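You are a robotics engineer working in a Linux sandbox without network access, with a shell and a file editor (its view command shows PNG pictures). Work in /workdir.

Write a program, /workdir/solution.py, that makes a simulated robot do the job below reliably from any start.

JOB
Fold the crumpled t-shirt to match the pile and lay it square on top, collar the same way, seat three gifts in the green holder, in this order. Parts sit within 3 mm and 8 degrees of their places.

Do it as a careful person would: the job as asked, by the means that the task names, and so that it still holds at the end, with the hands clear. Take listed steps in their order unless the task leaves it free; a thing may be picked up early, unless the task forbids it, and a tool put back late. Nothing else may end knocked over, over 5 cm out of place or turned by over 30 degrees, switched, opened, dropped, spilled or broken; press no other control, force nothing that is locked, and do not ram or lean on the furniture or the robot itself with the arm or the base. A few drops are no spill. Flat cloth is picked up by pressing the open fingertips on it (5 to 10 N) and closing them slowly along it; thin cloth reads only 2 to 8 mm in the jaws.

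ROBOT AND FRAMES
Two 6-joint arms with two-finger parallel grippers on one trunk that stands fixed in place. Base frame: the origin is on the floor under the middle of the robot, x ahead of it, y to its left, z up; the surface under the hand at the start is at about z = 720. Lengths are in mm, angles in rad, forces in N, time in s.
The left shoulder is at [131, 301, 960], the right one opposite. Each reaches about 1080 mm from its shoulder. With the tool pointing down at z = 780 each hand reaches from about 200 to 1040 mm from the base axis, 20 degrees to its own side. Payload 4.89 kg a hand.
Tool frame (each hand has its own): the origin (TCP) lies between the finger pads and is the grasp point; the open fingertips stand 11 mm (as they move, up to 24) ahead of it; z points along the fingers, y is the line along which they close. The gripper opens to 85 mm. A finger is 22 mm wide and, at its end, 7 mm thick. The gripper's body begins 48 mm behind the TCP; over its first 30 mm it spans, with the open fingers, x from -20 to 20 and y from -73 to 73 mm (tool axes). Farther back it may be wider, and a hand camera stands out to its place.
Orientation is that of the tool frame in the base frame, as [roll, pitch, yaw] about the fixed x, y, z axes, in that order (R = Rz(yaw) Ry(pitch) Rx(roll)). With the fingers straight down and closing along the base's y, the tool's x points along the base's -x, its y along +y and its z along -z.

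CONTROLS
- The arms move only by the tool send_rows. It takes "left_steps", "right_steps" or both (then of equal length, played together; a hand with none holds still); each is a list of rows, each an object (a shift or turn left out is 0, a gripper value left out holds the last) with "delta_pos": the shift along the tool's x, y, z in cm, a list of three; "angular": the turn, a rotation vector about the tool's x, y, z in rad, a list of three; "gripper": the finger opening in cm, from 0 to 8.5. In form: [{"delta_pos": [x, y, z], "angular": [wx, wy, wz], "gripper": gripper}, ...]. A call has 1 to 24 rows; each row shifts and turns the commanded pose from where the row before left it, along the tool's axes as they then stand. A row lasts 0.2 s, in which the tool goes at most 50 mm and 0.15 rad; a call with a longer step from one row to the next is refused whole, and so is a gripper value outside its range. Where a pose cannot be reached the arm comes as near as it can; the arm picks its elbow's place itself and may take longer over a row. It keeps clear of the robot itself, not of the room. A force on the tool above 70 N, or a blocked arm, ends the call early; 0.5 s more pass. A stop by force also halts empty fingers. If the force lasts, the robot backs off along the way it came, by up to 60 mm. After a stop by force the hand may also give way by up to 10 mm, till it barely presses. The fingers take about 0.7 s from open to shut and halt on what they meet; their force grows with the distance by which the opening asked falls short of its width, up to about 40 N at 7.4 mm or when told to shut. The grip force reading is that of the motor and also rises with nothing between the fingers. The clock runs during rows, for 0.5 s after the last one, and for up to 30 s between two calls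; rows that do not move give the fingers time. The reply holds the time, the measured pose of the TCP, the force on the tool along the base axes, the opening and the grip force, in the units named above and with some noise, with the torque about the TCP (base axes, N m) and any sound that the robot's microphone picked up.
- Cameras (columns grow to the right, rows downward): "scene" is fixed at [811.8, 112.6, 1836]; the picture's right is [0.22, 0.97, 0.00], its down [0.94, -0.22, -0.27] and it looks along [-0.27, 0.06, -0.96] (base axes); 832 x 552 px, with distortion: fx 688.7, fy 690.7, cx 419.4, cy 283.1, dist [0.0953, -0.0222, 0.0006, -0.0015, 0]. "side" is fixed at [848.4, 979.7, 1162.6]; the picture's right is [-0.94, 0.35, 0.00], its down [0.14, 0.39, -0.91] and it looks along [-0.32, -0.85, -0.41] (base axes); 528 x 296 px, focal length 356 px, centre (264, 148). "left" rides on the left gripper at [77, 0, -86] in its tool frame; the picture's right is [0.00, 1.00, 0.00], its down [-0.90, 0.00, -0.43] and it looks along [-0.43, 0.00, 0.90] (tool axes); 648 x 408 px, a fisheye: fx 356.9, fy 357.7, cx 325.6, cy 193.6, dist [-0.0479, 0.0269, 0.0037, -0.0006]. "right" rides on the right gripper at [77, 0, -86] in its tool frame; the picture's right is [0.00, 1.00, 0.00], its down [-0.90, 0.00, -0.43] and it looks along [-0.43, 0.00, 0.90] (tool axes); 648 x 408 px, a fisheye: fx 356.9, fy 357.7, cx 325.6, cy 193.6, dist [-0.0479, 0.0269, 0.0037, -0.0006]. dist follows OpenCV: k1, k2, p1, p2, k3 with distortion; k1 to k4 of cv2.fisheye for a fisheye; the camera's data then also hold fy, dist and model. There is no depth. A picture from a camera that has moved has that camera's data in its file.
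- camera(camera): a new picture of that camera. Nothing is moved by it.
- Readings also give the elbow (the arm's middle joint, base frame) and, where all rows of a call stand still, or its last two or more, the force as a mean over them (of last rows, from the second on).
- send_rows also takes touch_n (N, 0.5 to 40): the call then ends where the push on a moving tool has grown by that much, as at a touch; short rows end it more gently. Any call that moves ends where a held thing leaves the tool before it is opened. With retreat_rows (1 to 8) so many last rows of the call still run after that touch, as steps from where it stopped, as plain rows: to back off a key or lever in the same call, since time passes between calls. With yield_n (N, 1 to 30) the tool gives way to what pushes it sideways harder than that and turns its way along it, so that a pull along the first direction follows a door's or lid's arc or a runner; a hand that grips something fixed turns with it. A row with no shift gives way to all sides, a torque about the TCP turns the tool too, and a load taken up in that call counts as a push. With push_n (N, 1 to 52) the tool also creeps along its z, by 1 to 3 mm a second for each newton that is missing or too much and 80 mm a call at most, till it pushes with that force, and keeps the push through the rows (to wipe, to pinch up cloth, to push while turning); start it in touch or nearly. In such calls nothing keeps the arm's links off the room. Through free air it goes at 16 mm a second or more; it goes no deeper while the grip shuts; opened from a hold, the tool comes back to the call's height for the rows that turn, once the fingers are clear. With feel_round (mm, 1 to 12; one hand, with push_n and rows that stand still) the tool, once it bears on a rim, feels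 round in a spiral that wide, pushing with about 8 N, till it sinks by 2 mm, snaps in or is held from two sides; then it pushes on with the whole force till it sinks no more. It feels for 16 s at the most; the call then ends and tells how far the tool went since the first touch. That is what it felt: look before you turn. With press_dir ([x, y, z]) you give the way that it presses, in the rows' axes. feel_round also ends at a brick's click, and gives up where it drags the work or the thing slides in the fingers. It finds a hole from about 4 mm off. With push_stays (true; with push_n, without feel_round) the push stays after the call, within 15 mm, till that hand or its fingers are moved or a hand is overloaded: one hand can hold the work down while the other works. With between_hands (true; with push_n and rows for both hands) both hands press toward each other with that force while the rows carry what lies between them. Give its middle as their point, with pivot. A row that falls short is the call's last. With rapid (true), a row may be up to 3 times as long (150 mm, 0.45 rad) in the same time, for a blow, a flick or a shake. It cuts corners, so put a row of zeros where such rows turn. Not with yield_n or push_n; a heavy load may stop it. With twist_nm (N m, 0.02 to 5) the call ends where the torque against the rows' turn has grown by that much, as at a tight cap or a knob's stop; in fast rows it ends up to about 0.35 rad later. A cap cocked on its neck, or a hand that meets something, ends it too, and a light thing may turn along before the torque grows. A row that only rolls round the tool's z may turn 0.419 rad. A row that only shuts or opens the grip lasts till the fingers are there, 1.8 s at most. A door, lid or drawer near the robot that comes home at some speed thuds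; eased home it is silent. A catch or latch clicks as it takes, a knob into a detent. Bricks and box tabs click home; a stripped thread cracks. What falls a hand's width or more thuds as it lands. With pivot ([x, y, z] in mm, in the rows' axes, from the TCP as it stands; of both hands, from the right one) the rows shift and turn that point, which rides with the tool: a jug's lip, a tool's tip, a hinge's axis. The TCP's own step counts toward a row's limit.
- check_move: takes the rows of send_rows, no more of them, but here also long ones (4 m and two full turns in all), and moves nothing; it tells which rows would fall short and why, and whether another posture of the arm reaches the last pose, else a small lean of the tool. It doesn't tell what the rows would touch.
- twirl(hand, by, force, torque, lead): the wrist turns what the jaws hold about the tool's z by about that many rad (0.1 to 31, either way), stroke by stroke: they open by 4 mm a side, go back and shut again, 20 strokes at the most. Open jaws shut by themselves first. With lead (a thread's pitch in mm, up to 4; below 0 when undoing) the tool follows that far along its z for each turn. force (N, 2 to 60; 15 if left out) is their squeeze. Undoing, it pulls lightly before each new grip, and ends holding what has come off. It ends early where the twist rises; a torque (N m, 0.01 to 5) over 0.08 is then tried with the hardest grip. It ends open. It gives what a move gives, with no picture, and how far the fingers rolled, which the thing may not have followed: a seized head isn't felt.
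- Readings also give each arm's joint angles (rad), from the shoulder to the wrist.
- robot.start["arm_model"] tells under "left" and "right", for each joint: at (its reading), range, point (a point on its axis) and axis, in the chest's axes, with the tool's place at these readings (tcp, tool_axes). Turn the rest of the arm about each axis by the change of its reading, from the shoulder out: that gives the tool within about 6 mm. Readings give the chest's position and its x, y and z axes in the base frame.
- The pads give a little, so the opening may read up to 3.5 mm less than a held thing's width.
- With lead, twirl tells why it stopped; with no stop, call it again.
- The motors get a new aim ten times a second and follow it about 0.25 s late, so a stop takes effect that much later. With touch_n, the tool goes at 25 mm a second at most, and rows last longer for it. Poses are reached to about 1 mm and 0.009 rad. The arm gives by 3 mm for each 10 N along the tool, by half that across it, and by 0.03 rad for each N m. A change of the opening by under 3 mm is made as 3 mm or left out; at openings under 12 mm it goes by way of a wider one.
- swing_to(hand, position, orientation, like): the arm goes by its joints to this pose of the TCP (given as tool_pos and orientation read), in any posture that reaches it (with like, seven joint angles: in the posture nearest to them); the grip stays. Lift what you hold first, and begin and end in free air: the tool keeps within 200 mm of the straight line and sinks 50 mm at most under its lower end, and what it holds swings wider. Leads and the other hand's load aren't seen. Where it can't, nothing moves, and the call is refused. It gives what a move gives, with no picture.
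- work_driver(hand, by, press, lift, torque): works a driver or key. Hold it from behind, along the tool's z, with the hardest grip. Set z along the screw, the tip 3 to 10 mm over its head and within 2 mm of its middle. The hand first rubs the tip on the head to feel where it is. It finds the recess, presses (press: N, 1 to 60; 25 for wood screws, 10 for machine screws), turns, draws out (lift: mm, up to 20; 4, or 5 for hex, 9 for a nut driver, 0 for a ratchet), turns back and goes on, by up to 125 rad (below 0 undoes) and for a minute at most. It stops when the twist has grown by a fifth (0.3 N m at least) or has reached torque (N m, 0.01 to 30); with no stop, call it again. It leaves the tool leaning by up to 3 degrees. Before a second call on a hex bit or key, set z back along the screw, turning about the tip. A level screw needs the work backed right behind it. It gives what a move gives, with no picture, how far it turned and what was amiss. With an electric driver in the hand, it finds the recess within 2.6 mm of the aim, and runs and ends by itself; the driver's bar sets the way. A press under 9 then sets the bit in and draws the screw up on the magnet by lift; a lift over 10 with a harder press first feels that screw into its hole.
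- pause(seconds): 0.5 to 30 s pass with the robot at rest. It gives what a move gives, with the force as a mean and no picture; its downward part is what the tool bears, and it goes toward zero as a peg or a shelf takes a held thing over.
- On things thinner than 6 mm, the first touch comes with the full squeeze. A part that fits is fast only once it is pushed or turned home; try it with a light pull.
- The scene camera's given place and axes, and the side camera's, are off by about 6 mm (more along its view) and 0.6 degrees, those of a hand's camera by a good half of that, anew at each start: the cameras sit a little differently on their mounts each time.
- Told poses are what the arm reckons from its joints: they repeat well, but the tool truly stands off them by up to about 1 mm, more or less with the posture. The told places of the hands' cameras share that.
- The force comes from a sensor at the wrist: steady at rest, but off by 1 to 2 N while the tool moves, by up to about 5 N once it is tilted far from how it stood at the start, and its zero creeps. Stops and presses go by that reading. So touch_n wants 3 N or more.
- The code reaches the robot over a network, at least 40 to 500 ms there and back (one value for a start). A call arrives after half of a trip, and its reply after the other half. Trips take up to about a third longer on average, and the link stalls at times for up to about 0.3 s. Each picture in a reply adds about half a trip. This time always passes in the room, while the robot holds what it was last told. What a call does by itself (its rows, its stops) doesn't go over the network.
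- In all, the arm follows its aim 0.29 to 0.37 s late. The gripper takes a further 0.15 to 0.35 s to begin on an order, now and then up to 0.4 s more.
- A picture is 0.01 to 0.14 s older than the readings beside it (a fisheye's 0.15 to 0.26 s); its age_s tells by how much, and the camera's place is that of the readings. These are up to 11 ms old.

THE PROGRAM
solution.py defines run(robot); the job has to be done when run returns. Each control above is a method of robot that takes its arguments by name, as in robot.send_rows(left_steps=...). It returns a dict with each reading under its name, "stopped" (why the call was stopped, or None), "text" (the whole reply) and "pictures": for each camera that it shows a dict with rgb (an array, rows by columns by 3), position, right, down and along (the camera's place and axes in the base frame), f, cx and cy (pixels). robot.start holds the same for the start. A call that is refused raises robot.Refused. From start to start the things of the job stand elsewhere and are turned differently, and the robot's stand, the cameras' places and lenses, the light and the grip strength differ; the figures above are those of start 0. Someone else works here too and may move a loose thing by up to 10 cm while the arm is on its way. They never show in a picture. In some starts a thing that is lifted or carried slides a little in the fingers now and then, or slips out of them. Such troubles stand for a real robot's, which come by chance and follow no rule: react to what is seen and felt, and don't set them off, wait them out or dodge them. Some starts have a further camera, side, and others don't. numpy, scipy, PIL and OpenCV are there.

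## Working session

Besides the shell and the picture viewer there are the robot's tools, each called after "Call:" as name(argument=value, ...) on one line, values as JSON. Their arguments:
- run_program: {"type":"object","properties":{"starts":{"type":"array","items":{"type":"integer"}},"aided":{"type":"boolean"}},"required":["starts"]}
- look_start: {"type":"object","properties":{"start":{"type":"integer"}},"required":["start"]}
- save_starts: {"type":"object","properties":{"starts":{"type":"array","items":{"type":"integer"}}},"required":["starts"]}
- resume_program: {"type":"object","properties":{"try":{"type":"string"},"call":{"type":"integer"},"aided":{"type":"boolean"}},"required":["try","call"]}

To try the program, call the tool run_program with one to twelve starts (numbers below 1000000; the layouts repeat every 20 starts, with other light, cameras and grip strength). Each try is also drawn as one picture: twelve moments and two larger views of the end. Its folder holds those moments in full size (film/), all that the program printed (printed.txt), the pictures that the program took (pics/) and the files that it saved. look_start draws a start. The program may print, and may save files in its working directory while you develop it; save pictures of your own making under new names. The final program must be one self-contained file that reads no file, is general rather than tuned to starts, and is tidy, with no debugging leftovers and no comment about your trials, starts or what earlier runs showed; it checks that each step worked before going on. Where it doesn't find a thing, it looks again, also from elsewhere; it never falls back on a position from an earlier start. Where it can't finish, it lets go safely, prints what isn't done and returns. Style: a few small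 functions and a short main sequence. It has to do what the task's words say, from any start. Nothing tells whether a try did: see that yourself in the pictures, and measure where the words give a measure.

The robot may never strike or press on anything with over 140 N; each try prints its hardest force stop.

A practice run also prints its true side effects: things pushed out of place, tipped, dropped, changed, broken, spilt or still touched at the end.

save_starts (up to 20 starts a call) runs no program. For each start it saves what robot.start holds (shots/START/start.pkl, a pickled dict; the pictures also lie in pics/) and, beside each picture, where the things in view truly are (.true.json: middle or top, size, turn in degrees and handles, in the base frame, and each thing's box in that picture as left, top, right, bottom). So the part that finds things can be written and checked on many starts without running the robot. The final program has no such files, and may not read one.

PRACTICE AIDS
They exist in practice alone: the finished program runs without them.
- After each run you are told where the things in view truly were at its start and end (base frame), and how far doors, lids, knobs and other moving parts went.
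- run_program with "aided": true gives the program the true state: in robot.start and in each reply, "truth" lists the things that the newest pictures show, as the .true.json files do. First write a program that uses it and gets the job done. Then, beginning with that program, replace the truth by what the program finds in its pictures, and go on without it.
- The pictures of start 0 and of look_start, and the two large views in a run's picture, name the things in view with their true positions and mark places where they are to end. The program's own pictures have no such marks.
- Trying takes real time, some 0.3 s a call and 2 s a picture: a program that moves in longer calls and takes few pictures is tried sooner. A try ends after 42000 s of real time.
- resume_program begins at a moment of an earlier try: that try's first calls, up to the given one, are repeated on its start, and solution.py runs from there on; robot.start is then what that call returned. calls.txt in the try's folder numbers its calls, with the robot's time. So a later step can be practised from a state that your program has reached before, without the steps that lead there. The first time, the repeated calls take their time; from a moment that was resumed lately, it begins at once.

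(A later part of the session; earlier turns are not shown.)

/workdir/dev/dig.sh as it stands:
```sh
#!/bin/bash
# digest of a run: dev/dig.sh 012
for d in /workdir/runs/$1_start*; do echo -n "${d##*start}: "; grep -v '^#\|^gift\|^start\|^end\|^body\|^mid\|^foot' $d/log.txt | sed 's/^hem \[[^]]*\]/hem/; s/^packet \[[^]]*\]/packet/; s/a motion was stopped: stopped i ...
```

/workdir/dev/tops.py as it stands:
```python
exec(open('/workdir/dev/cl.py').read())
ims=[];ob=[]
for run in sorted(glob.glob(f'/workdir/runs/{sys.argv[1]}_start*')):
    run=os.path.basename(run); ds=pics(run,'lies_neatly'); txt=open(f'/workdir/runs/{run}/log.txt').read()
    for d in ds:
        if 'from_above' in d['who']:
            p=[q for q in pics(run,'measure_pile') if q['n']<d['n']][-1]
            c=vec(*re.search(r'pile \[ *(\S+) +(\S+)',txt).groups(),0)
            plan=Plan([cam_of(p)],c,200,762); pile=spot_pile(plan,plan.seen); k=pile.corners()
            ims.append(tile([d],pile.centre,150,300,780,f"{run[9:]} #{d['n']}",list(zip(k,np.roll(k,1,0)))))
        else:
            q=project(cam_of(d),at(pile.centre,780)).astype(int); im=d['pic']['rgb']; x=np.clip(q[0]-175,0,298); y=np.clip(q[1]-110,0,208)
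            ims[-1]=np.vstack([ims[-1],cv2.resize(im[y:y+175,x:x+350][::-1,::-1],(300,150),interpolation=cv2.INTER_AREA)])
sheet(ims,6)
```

Call:
run_program(starts=[480,482,483,486,487,488,493,494,491,484,497,499], aided=true)

```text
start 480: the program ran to its end; ended at 4 s after 3 calls; force stops 0; side effects: none; picture: runs/018_start480/film.png
truly, at the start (base frame, mm): yellow t-shirt middle [757.0, 105.0, 742.0], its own corners (two of the hem, then the upper outer ends) [[706.0, 82.0, 723.0], [761.0, 111.0, 722.0], [790.0, 44.0, 721.0], [713.0, 221.0, 721.0]], the middle of its top edge [803.0, 141.0, 722.0], 22% lying open; toothbrush case middle [598.0, 380.0, 739.0], turned 86.0 degrees; toothpaste middle [723.0, 502.0, 742.0], turned 99.0 degrees; sticker roll middle [590.0, -321.0, 738.0], turned 52.0 degrees; gift board middle [740.0, 472.0, 724.0], turned -90.0 degrees; t-shirt board middle [771.0, -234.0, 724.0], turned -90.0 degrees; folded yellow t-shirt middle [819.0, -237.0, 759.0], turned -89.0 degrees
truly, at the end (base frame, mm): yellow t-shirt middle [757.0, 105.0, 742.0], its own corners (two of the hem, then the upper outer ends) [[706.0, 82.0, 723.0], [761.0, 111.0, 722.0], [790.0, 44.0, 721.0], [713.0, 221.0, 721.0]], the middle of its top edge [803.0, 141.0, 722.0], 22% lying open; toothbrush case middle [598.0, 380.0, 739.0], turned 86.0 degrees; toothpaste middle [723.0, 502.0, 742.0], turned 99.0 degrees; sticker roll middle [590.0, -321.0, 738.0], turned 52.0 degrees
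Nothing is done: the table is not in view

start 482: the program ran to its end; ended at 637 s after 317 calls; force stops 0; side effects: none; picture: runs/018_start482/film.png
truly, at the start (base frame, mm): yellow t-shirt middle [707.0, -45.0, 742.0], its own corners (two of the hem, then the upper outer ends) [[656.0, -68.0, 723.0], [711.0, -39.0, 722.0], [740.0, -106.0, 721.0], [663.0, 71.0, 721.0]], the middle of its top edge [752.0, -9.0, 722.0], 22% lying open; toothbrush case middle [580.0, 322.0, 739.0], turned -90.0 degrees; toothpaste middle [513.0, 248.0, 734.0], turned -99.0 degrees; sticker roll middle [540.0, -294.0, 741.0], turned -86.0 degrees; gift board middle [690.0, 322.0, 724.0], turned -90.0 degrees; gift holder middle [770.0, 322.0, 735.0], turned -90.0 degrees; folded yellow t-shirt middle [765.0, -328.0, 759.0], turned -77.0 degrees; t-shirt board middle [718.0, -334.0, 724.0], turned -78.0 degrees; folded yellow t-shirt middle [764.0, -318.0, 738.0], turned -80.0 degrees
truly, at the end (base frame, mm): yellow t-shirt middle [754.0, -330.0, 784.0], its own corners (two of the hem, then the upper outer ends) [[812.0, -297.0, 775.0], [827.0, -329.0, 778.0], [822.0, -381.0, 773.0], [805.0, -278.0, 780.0]], the middle of its top edge [872.0, -304.0, 771.0], 28% lying open; toothbrush case middle [801.0, 321.0, 744.0], turned -90.0 degrees; toothpaste middle [742.0, 354.0, 747.0], turned -90.0 degrees; sticker roll middle [742.0, 262.0, 746.0], turned -175.0 degrees; gift board middle [690.0, 322.0, 724.0], turned -90.0 degrees; t-shirt board middle [718.0, -334.0, 724.0], turned -78.0 degrees
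truly, parts that move: sliding glass door slides from 0 (shut) to 1150 (open) mm: 1150 at the start, 1150 to 1150 on the way, 1150 at the end

start 483: the program ran to its end; ended at 528 s after 253 calls; force stops 0; side effects: none; picture: runs/018_start483/film.png
truly, at the start (base frame, mm): yellow t-shirt middle [707.0, 5.0, 742.0], its own corners (two of the hem, then the upper outer ends) [[656.0, -18.0, 723.0], [711.0, 11.0, 722.0], [740.0, -56.0, 721.0], [663.0, 121.0, 721.0]], the middle of its top edge [753.0, 41.0, 722.0], 22% lying open; toothbrush case middle [520.0, 326.0, 736.0], turned -110.0 degrees; toothpaste middle [645.0, 372.0, 742.0], turned -90.0 degrees; sticker roll middle [602.0, -353.0, 741.0], turned 119.0 degrees; gift board middle [690.0, 372.0, 724.0], turned -90.0 degrees; gift holder middle [770.0, 372.0, 735.0], turned -90.0 degrees
truly, at the end (base frame, mm): yellow t-shirt middle [804.0, -295.0, 784.0], its own corners (two of the hem, then the upper outer ends) [[853.0, -265.0, 772.0], [876.0, -318.0, 774.0], [863.0, -355.0, 782.0], [857.0, -268.0, 778.0]], the middle of its top edge [926.0, -300.0, 771.0], 29% lying open; toothbrush case middle [800.0, 372.0, 744.0], turned -90.0 degrees; toothpaste middle [742.0, 405.0, 747.0], turned -90.0 degrees; sticker roll middle [743.0, 312.0, 746.0], turned 119.0 degrees; gift board middle [690.0, 372.0, 724.0], turned -90.0 degrees
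truly, parts that move: sliding glass door slides from 0 (shut) to 1150 (open) mm: 1150 at the start, 1150 to 1150 on the way, 1150 at the end

start 486: the program ran to its end; ended at 426 s after 219 calls; force stops 0; side effects: none; picture: runs/018_start486/film.png
truly, at the start (base frame, mm): yellow t-shirt middle [757.0, 5.0, 742.0], its own corners (two of the hem, then the upper outer ends) [[706.0, -18.0, 723.0], [761.0, 11.0, 722.0], [790.0, -56.0, 721.0], [713.0, 121.0, 721.0]], the middle of its top edge [803.0, 41.0, 722.0], 22% lying open; toothbrush case middle [606.0, 458.0, 739.0], turned -177.0 degrees; toothpaste middle [695.0, 372.0, 742.0], turned -90.0 degrees; sticker roll middle [670.0, -379.0, 741.0], turned 75.0 degrees; gift board middle [740.0, 372.0, 724.0], turned -90.0 degrees; gift holder middle [820.0, 372.0, 735.0], turned -90.0 degrees
truly, at the end (base frame, mm): yellow t-shirt middle [837.0, -268.0, 785.0], its own corners (two of the hem, then the upper outer ends) [[899.0, -215.0, 780.0], [919.0, -307.0, 781.0], [915.0, -300.0, 786.0], [901.0, -245.0, 783.0]], the middle of its top edge [951.0, -241.0, 771.0], 27% lying open; toothbrush case middle [845.0, 370.0, 744.0], turned 92.0 degrees; toothpaste middle [786.0, 399.0, 747.0], turned -87.0 degrees; sticker roll middle [790.0, 306.0, 746.0], turned 77.0 degrees; gift board middle [736.0, 364.0, 724.0], turned -87.0 degrees
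truly, parts that move: sliding glass door slides from 0 (shut) to 1150 (open) mm: 1150 at the start, 1150 to 1150 on the way, 1150 at the end

start 487: the program ran to its end; ended at 402 s after 213 calls; force stops 0; side effects: none; picture: runs/018_start487/film.png
truly, at the start (base frame, mm): yellow t-shirt middle [757.0, -45.0, 742.0], its own corners (two of the hem, then the upper outer ends) [[706.0, -68.0, 723.0], [761.0, -39.0, 722.0], [790.0, -106.0, 721.0], [713.0, 71.0, 721.0]], the middle of its top edge [802.0, -9.0, 722.0], 22% lying open; toothbrush case middle [603.0, 328.0, 739.0], turned 108.0 degrees; toothpaste middle [695.0, 322.0, 742.0], turned -90.0 degrees; sticker roll middle [635.0, -287.0, 741.0], turned -2.0 degrees; gift board middle [740.0, 322.0, 724.0], turned -90.0 degrees; gift holder middle [820.0, 322.0, 735.0], turned -90.0 degrees
truly, at the end (base frame, mm): yellow t-shirt middle [842.0, -354.0, 786.0], its own corners (two of the hem, then the upper outer ends) [[896.0, -309.0, 776.0], [914.0, -369.0, 774.0], [906.0, -372.0, 777.0], [903.0, -332.0, 780.0]], the middle of its top edge [961.0, -333.0, 771.0], 28% lying open; toothbrush case middle [849.0, 321.0, 744.0], turned 90.0 degrees; toothpaste middle [791.0, 355.0, 747.0], turned -90.0 degrees; sticker roll middle [792.0, 261.0, 746.0], turned -4.0 degrees; gift board middle [740.0, 322.0, 724.0], turned -90.0 degrees
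truly, parts that move: sliding glass door slides from 0 (shut) to 1150 (open) mm: 1150 at the start, 1150 to 1150 on the way, 1150 at the end

start 488: the program ran to its end; ended at 993 s after 416 calls; force stops 0; side effects: none; picture: runs/018_start488/film.png
truly, at the start (base frame, mm): yellow t-shirt middle [757.0, -45.0, 742.0], its own corners (two of the hem, then the upper outer ends) [[706.0, -68.0, 723.0], [761.0, -39.0, 722.0], [790.0, -106.0, 721.0], [713.0, 71.0, 721.0]], the middle of its top edge [802.0, -9.0, 722.0], 22% lying open; toothbrush case middle [573.0, 293.0, 736.0], turned -81.0 degrees; toothpaste middle [665.0, 330.0, 742.0], turned -109.0 degrees; sticker roll middle [605.0, -307.0, 741.0], turned 170.0 degrees; gift board middle [740.0, 322.0, 724.0], turned -90.0 degrees; gift holder middle [820.0, 322.0, 735.0], turned -90.0 degrees; folded yellow t-shirt middle [826.0, -340.0, 759.0], turned -70.0 degrees; t-shirt board middle [779.0, -353.0, 724.0], turned -71.0 degrees
truly, at the end (base frame, mm): yellow t-shirt middle [682.0, 34.0, 735.0], its own corners (two of the hem, then the upper outer ends) [[743.0, 135.0, 733.0], [570.0, 164.0, 729.0], [823.0, 154.0, 721.0], [583.0, -157.0, 730.0]], the middle of its top edge [771.0, -84.0, 725.0], 44% lying open; toothbrush case middle [846.0, 320.0, 744.0], turned -88.0 degrees; toothpaste middle [787.0, 350.0, 747.0], turned -88.0 degrees; sticker roll middle [790.0, 258.0, 746.0], turned 1.0 degrees; gift board middle [737.0, 316.0, 724.0], turned -88.0 degrees; t-shirt board middle [779.0, -353.0, 724.0], turned -71.0 degrees
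truly, parts that move: sliding glass door slides from 0 (shut) to 1150 (open) mm: 1150 at the start, 1150 to 1150 on the way, 1150 at the end
Not done: the shirt does not lie neatly folded on its pile

start 493: the program ran to its end; ended at 413 s after 231 calls; force stops 0; side effects: none; picture: runs/018_start493/film.png
truly, at the start (base frame, mm): yellow t-shirt middle [757.0, 5.0, 742.0], its own corners (two of the hem, then the upper outer ends) [[706.0, -18.0, 723.0], [761.0, 11.0, 722.0], [790.0, -56.0, 721.0], [713.0, 121.0, 721.0]], the middle of its top edge [803.0, 41.0, 722.0], 22% lying open; toothbrush case middle [583.0, 347.0, 738.0], turned -116.0 degrees; toothpaste middle [708.0, 392.0, 742.0], turned -70.0 degrees; sticker roll middle [633.0, -420.0, 741.0], turned 32.0 degrees; gift board middle [740.0, 372.0, 724.0], turned -90.0 degrees; gift holder middle [820.0, 372.0, 735.0], turned -90.0 degrees; folded yellow t-shirt middle [801.0, -281.0, 759.0], turned -70.0 degrees; t-shirt board middle [754.0, -294.0, 724.0], turned -71.0 degrees; folded yellow t-shirt middle [798.0, -277.0, 738.0], turned -72.0 degrees
truly, at the end (base frame, mm): yellow t-shirt middle [793.0, -287.0, 786.0], its own corners (two of the hem, then the upper outer ends) [[844.0, -228.0, 784.0], [859.0, -314.0, 774.0], [861.0, -315.0, 783.0], [836.0, -235.0, 784.0]], the middle of its top edge [904.0, -249.0, 771.0], 27% lying open; toothbrush case middle [850.0, 371.0, 744.0], turned -90.0 degrees; toothpaste middle [792.0, 405.0, 747.0], turned -90.0 degrees; sticker roll middle [792.0, 312.0, 746.0], turned 40.0 degrees; gift board middle [740.0, 372.0, 724.0], turned -90.0 degrees
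truly, parts that move: sliding glass door slides from 0 (shut) to 1150 (open) mm: 1150 at the start, 1150 to 1150 on the way, 1150 at the end

start 494: the program ran to its end; ended at 486 s after 215 calls; force stops 0; side effects: none; picture: runs/018_start494/film.png
truly, at the start (base frame, mm): yellow t-shirt middle [707.0, 106.0, 742.0], its own corners (two of the hem, then the upper outer ends) [[656.0, 83.0, 723.0], [711.0, 112.0, 722.0], [740.0, 44.0, 721.0], [663.0, 221.0, 721.0]], the middle of its top edge [752.0, 141.0, 722.0], 22% lying open; toothbrush case middle [541.0, 488.0, 739.0], turned 134.0 degrees; toothpaste middle [645.0, 472.0, 742.0], turned -90.0 degrees; sticker roll middle [596.0, -223.0, 741.0], turned 21.0 degrees; gift board middle [690.0, 472.0, 724.0], turned -90.0 degrees; gift holder middle [770.0, 472.0, 735.0], turned -90.0 degrees; t-shirt board middle [759.0, -152.0, 724.0], turned -92.0 degrees; folded yellow t-shirt middle [806.0, -157.0, 759.0], turned -91.0 degrees; folded yellow t-shirt middle [805.0, -155.0, 738.0], turned -94.0 degrees
truly, at the end (base frame, mm): yellow t-shirt middle [796.0, -154.0, 785.0], its own corners (two of the hem, then the upper outer ends) [[879.0, -131.0, 774.0], [867.0, -178.0, 784.0], [859.0, -149.0, 776.0], [850.0, -98.0, 790.0]], the middle of its top edge [905.0, -143.0, 771.0], 25% lying open; toothbrush case middle [792.0, 468.0, 744.0], turned 94.0 degrees; toothpaste middle [732.0, 498.0, 747.0], turned -86.0 degrees; sticker roll middle [739.0, 405.0, 746.0], turned -69.0 degrees; gift board middle [683.0, 461.0, 724.0], turned -86.0 degrees; gift holder middle [763.0, 467.0, 735.0], turned -86.0 degrees
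truly, parts that move: sliding glass door slides from 0 (shut) to 1150 (open) mm: 1150 at the start, 1150 to 1150 on the way, 1150 at the end

start 491: the program ran to its end; ended at 525 s after 272 calls; force stops 0; side effects: none; picture: runs/018_start491/film.png
truly, at the start (base frame, mm): yellow t-shirt middle [757.0, -95.0, 742.0], its own corners (two of the hem, then the upper outer ends) [[706.0, -118.0, 723.0], [761.0, -89.0, 722.0], [789.0, -156.0, 721.0], [713.0, 21.0, 721.0]], the middle of its top edge [802.0, -59.0, 722.0], 22% lying open; toothbrush case middle [562.0, 295.0, 732.0], turned -93.0 degrees; toothpaste middle [695.0, 272.0, 742.0], turned -90.0 degrees; sticker roll middle [553.0, -352.0, 737.0], turned 41.0 degrees; gift board middle [740.0, 272.0, 724.0], turned -90.0 degrees; gift holder middle [820.0, 272.0, 735.0], turned -90.0 degrees
truly, at the end (base frame, mm): yellow t-shirt middle [771.0, -432.0, 785.0], its own corners (two of the hem, then the upper outer ends) [[838.0, -388.0, 778.0], [837.0, -438.0, 774.0], [831.0, -440.0, 788.0], [833.0, -362.0, 780.0]], the middle of its top edge [893.0, -441.0, 775.0], 27% lying open; toothbrush case middle [850.0, 271.0, 744.0], turned -90.0 degrees; toothpaste middle [792.0, 304.0, 747.0], turned -90.0 degrees; sticker roll middle [793.0, 212.0, 746.0], turned 44.0 degrees; folded yellow t-shirt middle [788.0, -445.0, 759.0], turned -89.0 degrees; t-shirt board middle [740.0, -442.0, 724.0], turned -90.0 degrees; folded yellow t-shirt middle [786.0, -442.0, 738.0], turned -91.0 degrees
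truly, parts that move: sliding glass door slides from 0 (shut) to 1150 (open) mm: 1150 at the start, 1150 to 1150 on the way, 1150 at the end

start 484: the program ran to its end; ended at 412 s after 235 calls; force stops 0; side effects: none; picture: runs/018_start484/film.png
truly, at the start (base frame, mm): yellow t-shirt middle [757.0, 5.0, 742.0], its own corners (two of the hem, then the upper outer ends) [[706.0, -18.0, 723.0], [761.0, 11.0, 722.0], [790.0, -56.0, 721.0], [713.0, 121.0, 721.0]], the middle of its top edge [803.0, 41.0, 722.0], 22% lying open; toothbrush case middle [595.0, 351.0, 739.0], turned -89.0 degrees; toothpaste middle [684.0, 381.0, 742.0], turned 78.0 degrees; sticker roll middle [569.0, -279.0, 739.0], turned 18.0 degrees; gift board middle [740.0, 372.0, 724.0], turned -90.0 degrees; gift holder middle [820.0, 372.0, 735.0], turned -90.0 degrees
truly, at the end (base frame, mm): yellow t-shirt middle [797.0, -322.0, 784.0], its own corners (two of the hem, then the upper outer ends) [[851.0, -280.0, 776.0], [869.0, -353.0, 775.0], [883.0, -355.0, 775.0], [849.0, -251.0, 775.0]], the middle of its top edge [916.0, -303.0, 771.0], 28% lying open; toothbrush case middle [851.0, 372.0, 744.0], turned -90.0 degrees; toothpaste middle [793.0, 404.0, 747.0], turned 90.0 degrees; sticker roll middle [792.0, 311.0, 746.0], turned -163.0 degrees; gift board middle [740.0, 372.0, 724.0], turned -90.0 degrees; t-shirt board middle [758.0, -326.0, 724.0], turned -81.0 degrees; folded yellow t-shirt middle [806.0, -322.0, 759.0], turned -80.0 degrees
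truly, parts that move: sliding glass door slides from 0 (shut) to 1150 (open) mm: 1150 at the start, 1150 to 1150 on the way, 1150 at the end

start 497: the program ran to its end; ended at 486 s after 278 calls; force stops 0; side effects: none; picture: runs/018_start497/film.png
truly, at the start (base frame, mm): yellow t-shirt middle [657.0, -95.0, 742.0], its own corners (two of the hem, then the upper outer ends) [[606.0, -118.0, 723.0], [661.0, -89.0, 722.0], [689.0, -156.0, 721.0], [613.0, 21.0, 721.0]], the middle of its top edge [702.0, -59.0, 722.0], 22% lying open; toothbrush case middle [530.0, 272.0, 739.0], turned -90.0 degrees; toothpaste middle [595.0, 272.0, 742.0], turned -90.0 degrees; sticker roll middle [563.0, -315.0, 737.0], turned -159.0 degrees; gift board middle [640.0, 272.0, 724.0], turned -90.0 degrees; gift holder middle [720.0, 272.0, 735.0], turned -90.0 degrees
truly, at the end (base frame, mm): yellow t-shirt middle [742.0, -444.0, 786.0], its own corners (two of the hem, then the upper outer ends) [[804.0, -430.0, 780.0], [801.0, -468.0, 777.0], [779.0, -467.0, 791.0], [818.0, -382.0, 771.0]], the middle of its top edge [863.0, -460.0, 771.0], 28% lying open; toothbrush case middle [750.0, 272.0, 744.0], turned -90.0 degrees; toothpaste middle [692.0, 305.0, 747.0], turned -90.0 degrees; sticker roll middle [692.0, 211.0, 746.0], turned -75.0 degrees; t-shirt board middle [709.0, -448.0, 724.0], turned -94.0 degrees
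truly, parts that move: sliding glass door slides from 0 (shut) to 1150 (open) mm: 1150 at the start, 1150 to 1150 on the way, 1150 at the end

start 499: the program ran to its end; ended at 412 s after 231 calls; force stops 0; side effects: none; picture: runs/018_start499/film.png
truly, at the start (base frame, mm): yellow t-shirt middle [757.0, -95.0, 742.0], its own corners (two of the hem, then the upper outer ends) [[706.0, -118.0, 723.0], [761.0, -89.0, 722.0], [789.0, -156.0, 721.0], [713.0, 21.0, 721.0]], the middle of its top edge [802.0, -59.0, 722.0], 22% lying open; toothbrush case middle [596.0, 292.0, 739.0], turned -47.0 degrees; toothpaste middle [695.0, 272.0, 742.0], turned -90.0 degrees; sticker roll middle [642.0, -380.0, 741.0], turned 49.0 degrees; gift board middle [740.0, 272.0, 724.0], turned -90.0 degrees; gift holder middle [820.0, 272.0, 735.0], turned -90.0 degrees
truly, at the end (base frame, mm): yellow t-shirt middle [840.0, -363.0, 785.0], its own corners (two of the hem, then the upper outer ends) [[906.0, -311.0, 778.0], [916.0, -391.0, 774.0], [886.0, -396.0, 791.0], [906.0, -384.0, 792.0]], the middle of its top edge [956.0, -357.0, 771.0], 28% lying open; toothbrush case middle [858.0, 275.0, 744.0], turned -87.0 degrees; toothpaste middle [797.0, 305.0, 747.0], turned -86.0 degrees; sticker roll middle [803.0, 213.0, 746.0], turned 51.0 degrees
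truly, parts that move: sliding glass door slides from 0 (shut) to 1150 (open) mm: 1150 at the start, 1150 to 1150 on the way, 1150 at the end
```

```bash
cd /workdir; dev/dig.sh 018 600 | grep .; python dev/tops.py 018
```

```text
480: !!the table is not in view;
482: span 411.5;hem 20.9 314.6 over 43.3;hem -3.7 306.7 over 27.7;hem -16.8 214.2 over 9.4;!!the shirt does not lie flat on its front;span 409.1;hem 20.2 229.1 over 10.3;hem 4.0 299.7 over 7.2;hem 0.2 302.0 over 4.0;!!the shirt does not lie flat on its front;span 356.2;hem 17.6 224.5 over 15.6;hem -1.3 308.1 over 6.7;hem -0.6 309.0 over 4.7;over {'left': -1, 'right': -4};hem hands 98.1;packet 0.0 228.0 181.0 0.9;far 120.0 tilt 0.0 hang 203.0 half 63.1;neat: over 8.9 logo 20.6 -0.5 2585;
483: span 412.9;hem 11.4 319.3 over 42.8;hem -5.1 303.2 over 7.1;hem -0.8 302.0 over 4.9;MISS ['right'];over {'left': 6, 'right': -3};hem hands 101.5;packet -1.3 228.6 189.5 0.9;far 120.3 tilt 0.0 hang 203.6 half 67.8;neat: over 12.9 logo 23.0 -11.7 2552;!!the toothpaste was not gripped;
484: span 405.4;hem 0.9 318.0 over 64.0;hem -1.0 297.0 over 9.0;hem -0.4 288.0 over 4.0;over {'left': -6, 'right': -1};hem hands 114.1;packet -0.0 227.0 181.0 0.9;far 119.5 tilt 0.0 hang 202.0 half 66.9;neat: over 10.3 logo 24.1 -2.7 2532;!! 11 (left hand): SLIP;!! 13 (left hand): SLIP;
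486: span 414.9;hem 17.4 317.5 over 39.1;hem 2.8 308.4 over 7.8;hem 0.4 292.0 over 3.0;over {'left': 5, 'right': -5};hem hands 102.0;packet -1.8 223.2 186.5 0.9;far 117.6 tilt 0.0 hang 198.2 half 66.2;neat: over 16.9 logo 14.7 -12.9 2590;
487: span 403.6;hem -2.2 313.2 over 45.9;hem 0.0 310.0 over 8.0;hem 1.0 294.0 over 2.1;over {'left': -3, 'right': -3};hem hands 98.1;packet -0.0 230.0 180.0 0.9;far 107.0 tilt 7.4 hang 205.0 half 65.4;neat: over 9.8 logo 19.7 0.2 2617;
488: span 422.3;hem 18.4 319.4 over 42.4;hem 0.4 307.0 over 4.9;hem -0.2 302.0 over 4.9;over {'left': 2, 'right': -4};hem hands 96.0;packet -1.1 224.3 184.3 0.9;far 118.1 tilt 0.0 hang 199.3 half 66.4;neat: over 20.6 logo 12.1 -10.4 2515;span 415.3;hem -21.7 230.3 over 12.7;hem -3.6 320.6 over 9.7;hem -1.3 302.1 over 2.5;over {'left': -2, 'right': -6};hem hands 100.4;packet 0.0 231.0 179.0 0.9;far 121.5 tilt 0.0 hang 206.0 half 64.4;neat: over 21.4 logo 27.3 -8.2 2517;span 384.4;hem -28.8 311.5 over 26.1;hem 15.3 273.6 over 8.0 fill 0.8;hem -15.1 276.5 over 36.0;!!the shirt does not lie flat on its
491: span 422.9;hem 20.4 314.8 over 41.5;hem 1.4 296.1 over 9.4;hem 0.6 286.0 over 4.3;over {'left': -1, 'right': -6};hem hands 96.0;packet -1.6 224.4 179.1 0.9;far 104.2 tilt 18.0 hang 199.4 half 65.8;neat: over 14.5 logo 19.9 1.3 2539;
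493: span 409.4;hem 11.8 303.4 over 41.8;hem -2.2 309.2 over 6.9;hem 0.0 304.0 over 3.0;over {'left': -4, 'right': -1};hem hands 84.0;packet 0.0 223.0 181.0 0.9;far 117.5 tilt 0.0 hang 198.0 half 63.4;neat: over 9.3 logo 22.1 -10.8 2538;
494: span 406.8;hem -8.9 310.7 over 12.4;hem -1.2 293.1 over 4.2;over {'left': -2, 'right': -10};hem hands 106.0;packet -1.7 220.3 175.4 0.9;far 116.2 tilt 0.0 hang 195.3 half 62.3;neat: over 10.9 logo 13.8 10.7 2552;
497: span 420.4;hem 17.5 313.4 over 43.5;hem -1.7 307.1 over 6.3;hem -0.7 307.0 over 4.0;over {'left': -8, 'right': 0};hem hands 109.2;packet -0.0 228.0 182.0 0.9;far 106.0 tilt 17.5 hang 203.0 half 66.8;neat: over 11.2 logo 19.5 0.9 2530;!! 8 (left hand): SLIP;
499: span 416.7;hem 19.3 321.0 over 38.7;hem 0.2 302.0 over 6.2;hem 0.2 285.0 over 6.1;over {'left': -1, 'right': -5};hem hands 106.0;packet -0.0 218.0 182.0 0.9;far 101.0 tilt 2.9 hang 193.0 half 66.4;neat: over 11.3 logo 17.8 -12.9 2543;!!the sticker roll was not gripped;
```

View /workdir/view/a.png

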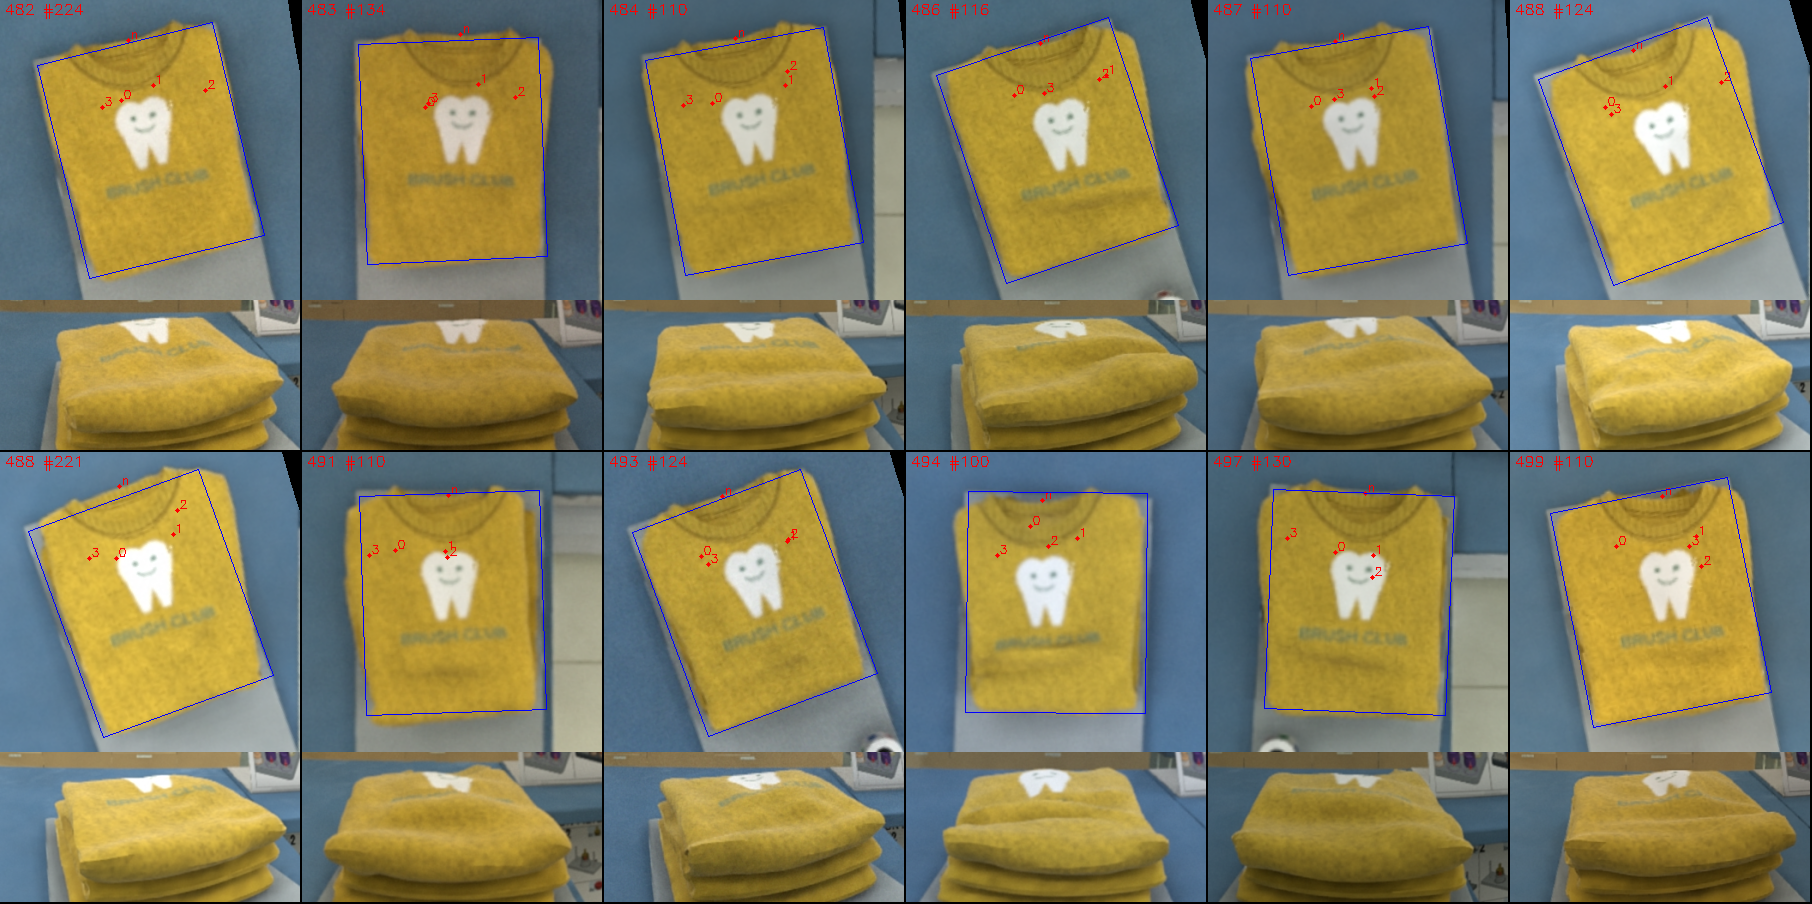

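```bash
cd /workdir && ls && wc -l src/* && cat src/c_see* && ls runs/018_start480
```

```text
dev
mk.sh
mkfinal.sh
pics
runs
shots
solution.py
src
src_012
start0
view
   83 src/a_core.py
   86 src/b_rig.py
  135 src/c_see.py
  199 src/d_scene.py
  180 src/e_gifts.py
  347 src/f_cloth.py
   17 src/x_final.py
   29 src/x_gifts.py
   27 src/x_main.py
   16 src/x_survey.py
   60 src/z_hook.py
 1179 total


# ---------------------------------------------------------------- pictures

def axes(cam):
    return np.array([cam['right'], cam['down'], cam['along']], float)


def project(cam, points):
    x, y, z = np.moveaxis((points - cam['position']) @ axes(cam).T, -1, 0)
    radius = np.maximum(np.hypot(x, y), 1e-9)
    angle = np.arctan2(radius, z)
    scale = angle * np.polyval(np.r_[cam['dist'][::-1], 1], angle**2) / radius
    return np.stack([x * scale * cam['f'] + cam['cx'], y * scale * cam['fy'] + cam['cy']], -1)


def corrected(cam, error):
    """The camera with its mounting error (a shift and a turn in its own axes) taken out."""
    right, below, along = Rotation.from_rotvec(error[3:]).as_matrix().T @ axes(cam)
    return {**cam, 'position': cam['position'] + error[:3] @ axes(cam), 'right': right, 'down': below, 'along': along}


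def tints(rgb):
    """Per pixel, the logarithms of red over green, blue over green, and green, less those of the blue table."""
    red, green, blue = np.log(cv2.GaussianBlur(rgb.astype(np.float32), (0, 0), 0.6) + 4).transpose(2, 0, 1)
    tint = np.stack([red - green, blue - green, green], -1)
    table = np.abs(blue - red - 0.52) < 0.28
    if table.mean() < 0.02:
        raise Failed('the table is not in view')
    return tint - np.median(tint[table], axis=0)


def hide(cam, corners):
    """Marks what a convex body hides in the picture as unseen."""
    cv2.fillConvexPoly(cam['clear'], cv2.convexHull(project(cam, corners).astype(np.int32)), 0)


def develop(cam, pos, rot):
    """Adds to a hand's picture its tints and the mask of what the open fingers leave clear."""
    cam = {**cam, 'tint': tints(cam['rgb']), 'clear': np.ones(cam['rgb'].shape[:2], np.float32)}
    for outline in (((39, 14), (53, 14), (39, -28), (57, -28)), ((36, -20), (72, -20), (22, -55), (110, -55))):
        for side in (1, -1):
            hide(cam, pos + np.array([(x, side * y, z) for x in (-14, 14) for y, z in outline]) @ rot.T)
    return cam


def view(hand, point, distance, yaw=0.0, tilt=0.0):
    """Pose that shows the point in the middle of the free part of the hand's picture, leaning just enough to reach."""
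    out = unit(at(point - arm_base(hand), 0))
    for lean in np.radians(np.arange(60)):
        rot = Rotation.from_rotvec(lean * np.cross(out, UP)).as_matrix() @ down(yaw, tilt)
        pos = point - rot @ (vec(77, 0, -86) + distance * vec(-0.24, 0, 0.97))
        if stretch(hand, pos + FINGER * rot[:, 2], rot) < REACH - 15:
            break
    return pos, rot


def morph(mask, operation, size):
    disc = cv2.getStructuringElement(cv2.MORPH_ELLIPSE, (size, size))
    return cv2.morphologyEx(mask.astype(np.uint8), operation, disc) > 0


class Plan:
    """Pictures redrawn from straight above at height z: 1 mm a cell, rows along x, columns along y."""

    def __init__(self, cams, centre, half, z):
        self.origin = np.round(at(centre, 0) - vec(half, half, 0)) + UP * z
        self.cells = self.origin + np.stack(np.mgrid[:2 * half, :2 * half, :1], -1)[:, :, 0]
        self.tint = np.zeros(self.cells.shape, np.float32)
        steepest = np.zeros(self.cells.shape[:2])
        for cam in cams:
            pixels = project(cam, self.cells).astype(np.float32)
            steep = cv2.remap(cam['clear'], pixels, None, cv2.INTER_NEAREST) * (cam['position'][2] - z)
            steep /= np.linalg.norm(self.cells - cam['position'], axis=2)
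            better = steep > steepest
            self.tint[better] = cv2.remap(cam['tint'], pixels, None, cv2.INTER_LINEAR, borderMode=cv2.BORDER_REPLICATE)[better]
            steepest[better] = steep[better]
        self.seen = steepest > 0

    def points(self, cells):
        """Base-frame points of OpenCV's (column, row) pairs."""
        cells = np.reshape(cells, (-1, 2))
        return self.origin + np.c_[cells[:, ::-1], np.zeros(len(cells))]

    def cover(self, outline):
        """Mask of what the outline encloses."""
        cells = np.round(outline - self.origin)[:, 1::-1].astype(np.int32)
        return cv2.fillPoly(np.zeros(self.seen.shape, np.uint8), [cells], 1) > 0

    def colour(self, name):
        """Mask of a colour, judged against the table's own."""
        red, blue, _ = self.tint.transpose(2, 0, 1)
        return self.seen & {'table': np.hypot(red, blue) < 0.12,
                            'pale': np.hypot(red - 0.29, blue + 0.2) < 0.15,
                            'yellow': (blue < -0.6) & (red > 0.15) & (red < 0.2 - 0.6 * blue),
                            'green': (blue < -0.33) & (red < -0.2),
                            'blue': (blue > 0.16) & (red < -0.1),
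                            'red': (blue > -0.6) & (red > 0.7)}[name]

    def outlines(self, mask, least=200):
        """Outlines of the mask's blobs of at least that area, largest first."""
        found = cv2.findContours(mask.astype(np.uint8), cv2.RETR_EXTERNAL, cv2.CHAIN_APPROX_NONE)[0]
        return [self.points(c) for c in sorted(found, key=cv2.contourArea, reverse=True) if cv2.contourArea(c) >= least]


def matches(a, b):
    """Pairs of points that show the same detail in two plans."""
    lights = [p.tint[..., 2] + p.tint[..., 1] / 2 for p in (a, b)]
    greys = [np.uint8(np.clip(128 + 150 * (g - cv2.GaussianBlur(g, (0, 0), 8)), 0, 255)) for g in lights]
    both = morph(a.seen & b.seen, cv2.MORPH_ERODE, 31).astype(np.uint8)
    first = cv2.goodFeaturesToTrack(greys[0], 60, 0.02, 8, mask=both, blockSize=7)
    if first is None:
        return np.zeros((2, 0, 3))
    second = cv2.calcOpticalFlowPyrLK(*greys, first, None, winSize=(15, 15), maxLevel=2)[0]
    back = cv2.calcOpticalFlowPyrLK(*greys[::-1], second, None, winSize=(15, 15), maxLevel=2)[0]
    good = np.linalg.norm(back - first, axis=2)[:, 0] < 0.3
    return a.points(first[good]), b.points(second[good])


def mounting_error(cams, centre):
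    """The camera's error that makes the sight lines to the same details meet."""
    plans = [Plan([cam], centre, 190, centre[2]) for cam in cams]
    pairs = [[(cams[k], (seen - cams[k]['position']) @ axes(cams[k]).T) for k, seen in zip((i, j), matches(plans[i], plans[j]))]
             for i in range(len(cams)) for j in range(i)]
    usual = vec(3, 3, 3, 0.005, 0.005, 0.005)

    def gaps(error):
        out = [1.5 * error]
        for (a, p), (b, q) in pairs:
            a, b = corrected(a, error * usual), corrected(b, error * usual)
            across = np.cross(p @ axes(a), q @ axes(b))
            gap = across @ (a['position'] - b['position']) / np.linalg.norm(across, axis=1)
            out.append(np.sign(gap) * np.sqrt(np.log1p((gap / 0.5)**2)))
        return np.concatenate(out)
    return least_squares(gaps, np.zeros(6)).x * usual
calls.txt
film
film.png
log.txt
p_002.pkl
p_003.pkl
pics
printed.txt
solution.py
```

```bash
cd /workdir && cat src/a_core* src/b_rig*
```

```text
"""Fold a crumpled t-shirt onto its pile, then seat three gifts in the green holder."""
from contextlib import suppress

import cv2
import numpy as np
from scipy.optimize import least_squares
from scipy.spatial.transform import Rotation, Slerp

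TABLE = 720.0
HANDS = ('left', 'right')
SIDE = {'left': 1, 'right': -1}
OTHER = {'left': 'right', 'right': 'left'}
X, Y, UP = np.eye(3)
FINGER = 24.0       # the shut fingertips stand this far ahead of the TCP
REACH = 803.0       # the longest span asked of upper arm and forearm


class Failed(Exception):
    """A step did not work."""


# ---------------------------------------------------------------- geometry

def vec(*parts):
    return np.array(parts, float)


def at(point, z):
    return vec(point[0], point[1], z)


def unit(v):
    return v / max(np.linalg.norm(v), 1e-9)


def bearing(v):
    return np.degrees(np.arctan2(v[1], v[0]))


def heading(degrees):
    return vec(np.cos(np.radians(degrees)), np.sin(np.radians(degrees)), 0)


def nearest_turn(angle, wish, period=180):
    return wish + (angle - wish + period / 2) % period - period / 2


def down(yaw=0.0, tilt=0.0):
    """Fingers down, camera on the side opposite to yaw; tilt leans the fingers toward yaw."""
    return Rotation.from_euler('ZY', [yaw, -tilt], degrees=True).as_matrix() @ np.diag([-1., 1., -1.])


def arm_base(hand):
    return vec(60, 420 * SIDE[hand], 960)


def stretch(hand, tip, rot):
    """How far upper arm and forearm must span to put the fingertips at tip; 817 mm is straight."""
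    wrist = tip - 266 * rot[:, 2] - arm_base(hand)
    out = unit(at(wrist, 0))
    link = unit(np.cross(rot[:, 2], np.cross(UP, out)))
    return np.linalg.norm(out * np.sqrt(max(wrist @ out, 134)**2 - 133**2) + UP * wrist[2] - 100 * link)


def aim(hand, tip, yaw, level=False, least=0):
    """Pose with the fingertips at tip, leaning just enough to reach; level keeps both tips equally high."""
    out = unit(at(tip - arm_base(hand), 0))
    if level:
        out = heading(yaw) * np.sign(heading(yaw) @ out)
    for lean in np.arange(least, 35 if level else 70):
        rot = Rotation.from_rotvec(np.radians(lean) * np.cross(out, UP)).as_matrix() @ down(yaw)
        if stretch(hand, tip, rot) < REACH:
            break
    return tip + UP * 11 * abs(rot[2, 0]) - FINGER * rot[:, 2], rot


def shortfall(hand, pose):
    return stretch(hand, pose[0] + FINGER * pose[1][:, 2], pose[1]) - REACH


def within_reach(hand, pose):
    """The pose, drawn toward the arm's base as far as needed."""
    return pose[0] - unit(at(pose[0] - arm_base(hand), 0)) * max(shortfall(hand, pose) - 8, 0), pose[1]


# ---------------------------------------------------------------- the robot

class Rig:
    """The robot with its newest readings, moved along poses given in the base frame."""

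    def __init__(self, robot):
        self.robot = robot
        self.state = robot.start
        self.error = {hand: np.zeros(6) for hand in HANDS}

    def pose(self, hand):
        rot = Rotation.from_euler('xyz', self.state[hand + '_orientation']).as_matrix()
        return vec(*self.state[hand + '_tool_pos']), rot

    def tip(self, hand):
        pos, rot = self.pose(hand)
        return pos + FINGER * rot[:, 2] - UP * 11 * abs(rot[2, 0])

    def raised(self, hand, z):
        """The hand's pose, lifted to z if it is lower."""
        pos, rot = self.pose(hand)
        return at(pos, max(pos[2], z)), rot

    def width(self, hand):
        return self.state[hand + '_width']

    def rows(self, steps, **options):
        try:
            self.state = self.robot.send_rows(**{h + '_steps': s for h, s in steps.items()}, **options)
        except self.robot.Refused as reason:
            raise Failed(f'a motion was refused: {reason}') from reason
        return self.state['stopped']

    def grip(self, hands, width):
        return self.rows({h: [{'gripper': width / 10}] for h in hands})

    def look(self, hand):
        cam = self.robot.camera(camera=hand)['pictures'][hand]
        return corrected(develop(cam, *self.pose(hand)), self.error[hand])

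    def move(self, ways, speed=400, grip=None, rest=0, **options):
        """Take each hand through its list of poses; returns why the motion was stopped, if it was."""
        points = {h: np.array([p for p, _ in [self.pose(h)] + way]) for h, way in ways.items()}
        turns = {h: Rotation.from_matrix([r for _, r in [self.pose(h)] + way]) for h, way in ways.items()}
        legs = [np.maximum(np.linalg.norm(np.diff(points[h], axis=0), axis=1),
                           340 * (turns[h][:-1].inv() * turns[h][1:]).magnitude()) for h in ways]
        knots = np.r_[0, np.cumsum(np.max(legs, axis=0) + 1e-3)]
        count = int(np.ceil(knots[-1] / (0.2 * speed)))
        count += 2 * (count > 1)
        ease = np.minimum(np.minimum(np.arange(count), np.arange(count)[::-1]) + 1, 3)
        marks = np.minimum(np.cumsum(ease) / ease.sum(), 1) * knots[-1]
        if np.diff(np.r_[0, marks]).max() > 48:
            options['rapid'] = True
        for part in np.array_split(np.r_[marks, [marks[-1]] * rest], (count + rest + 23) // 24):
            steps = {}
            for h in ways:
                spots = np.stack([np.interp(part, knots, axis) for axis in points[h].T], 1)
                poses = [self.pose(h)] + [within_reach(h, pose) for pose in zip(spots, Slerp(knots, turns[h])(part).as_matrix())]
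                steps[h] = [{'delta_pos': (r.T @ (q - p) / 10).tolist(),
                             'angular': Rotation.from_matrix(r.T @ s).as_rotvec().tolist(),
                             **({} if grip is None else {'gripper': grip / 10})}
                            for (p, r), (q, s) in zip(poses, poses[1:])]
            stopped = self.rows(steps, **options)
            if stopped:
                return stopped
            if any(np.linalg.norm(self.pose(h)[0] - points[h][-1]) > 12 for h in ways) and part[-1] == marks[-1]:
                return 'fell short'
        return None

    def go(self, ways, **options):
        """As move, for free air, where a stop means that the step failed."""
        stopped = self.move(ways, **options)
        if stopped:
            raise Failed(f'a motion was stopped: {stopped}')

    def travel(self, goals, clear=TABLE + 130, **options):
        """Take each hand up, across and down to its goal pose, with the TCP at least at clear on the way."""
        self.go({h: [self.raised(h, clear), (at(pos, max(pos[2], clear)), rot), (pos, rot)] for h, (pos, rot) in goals.items()},
                rest=3, **options)

    def watch(self, poses):
        """The pictures of the open hands from these poses."""
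        self.travel(poses, speed=600, grip=85)
        return [self.look(hand) for hand in poses]
```

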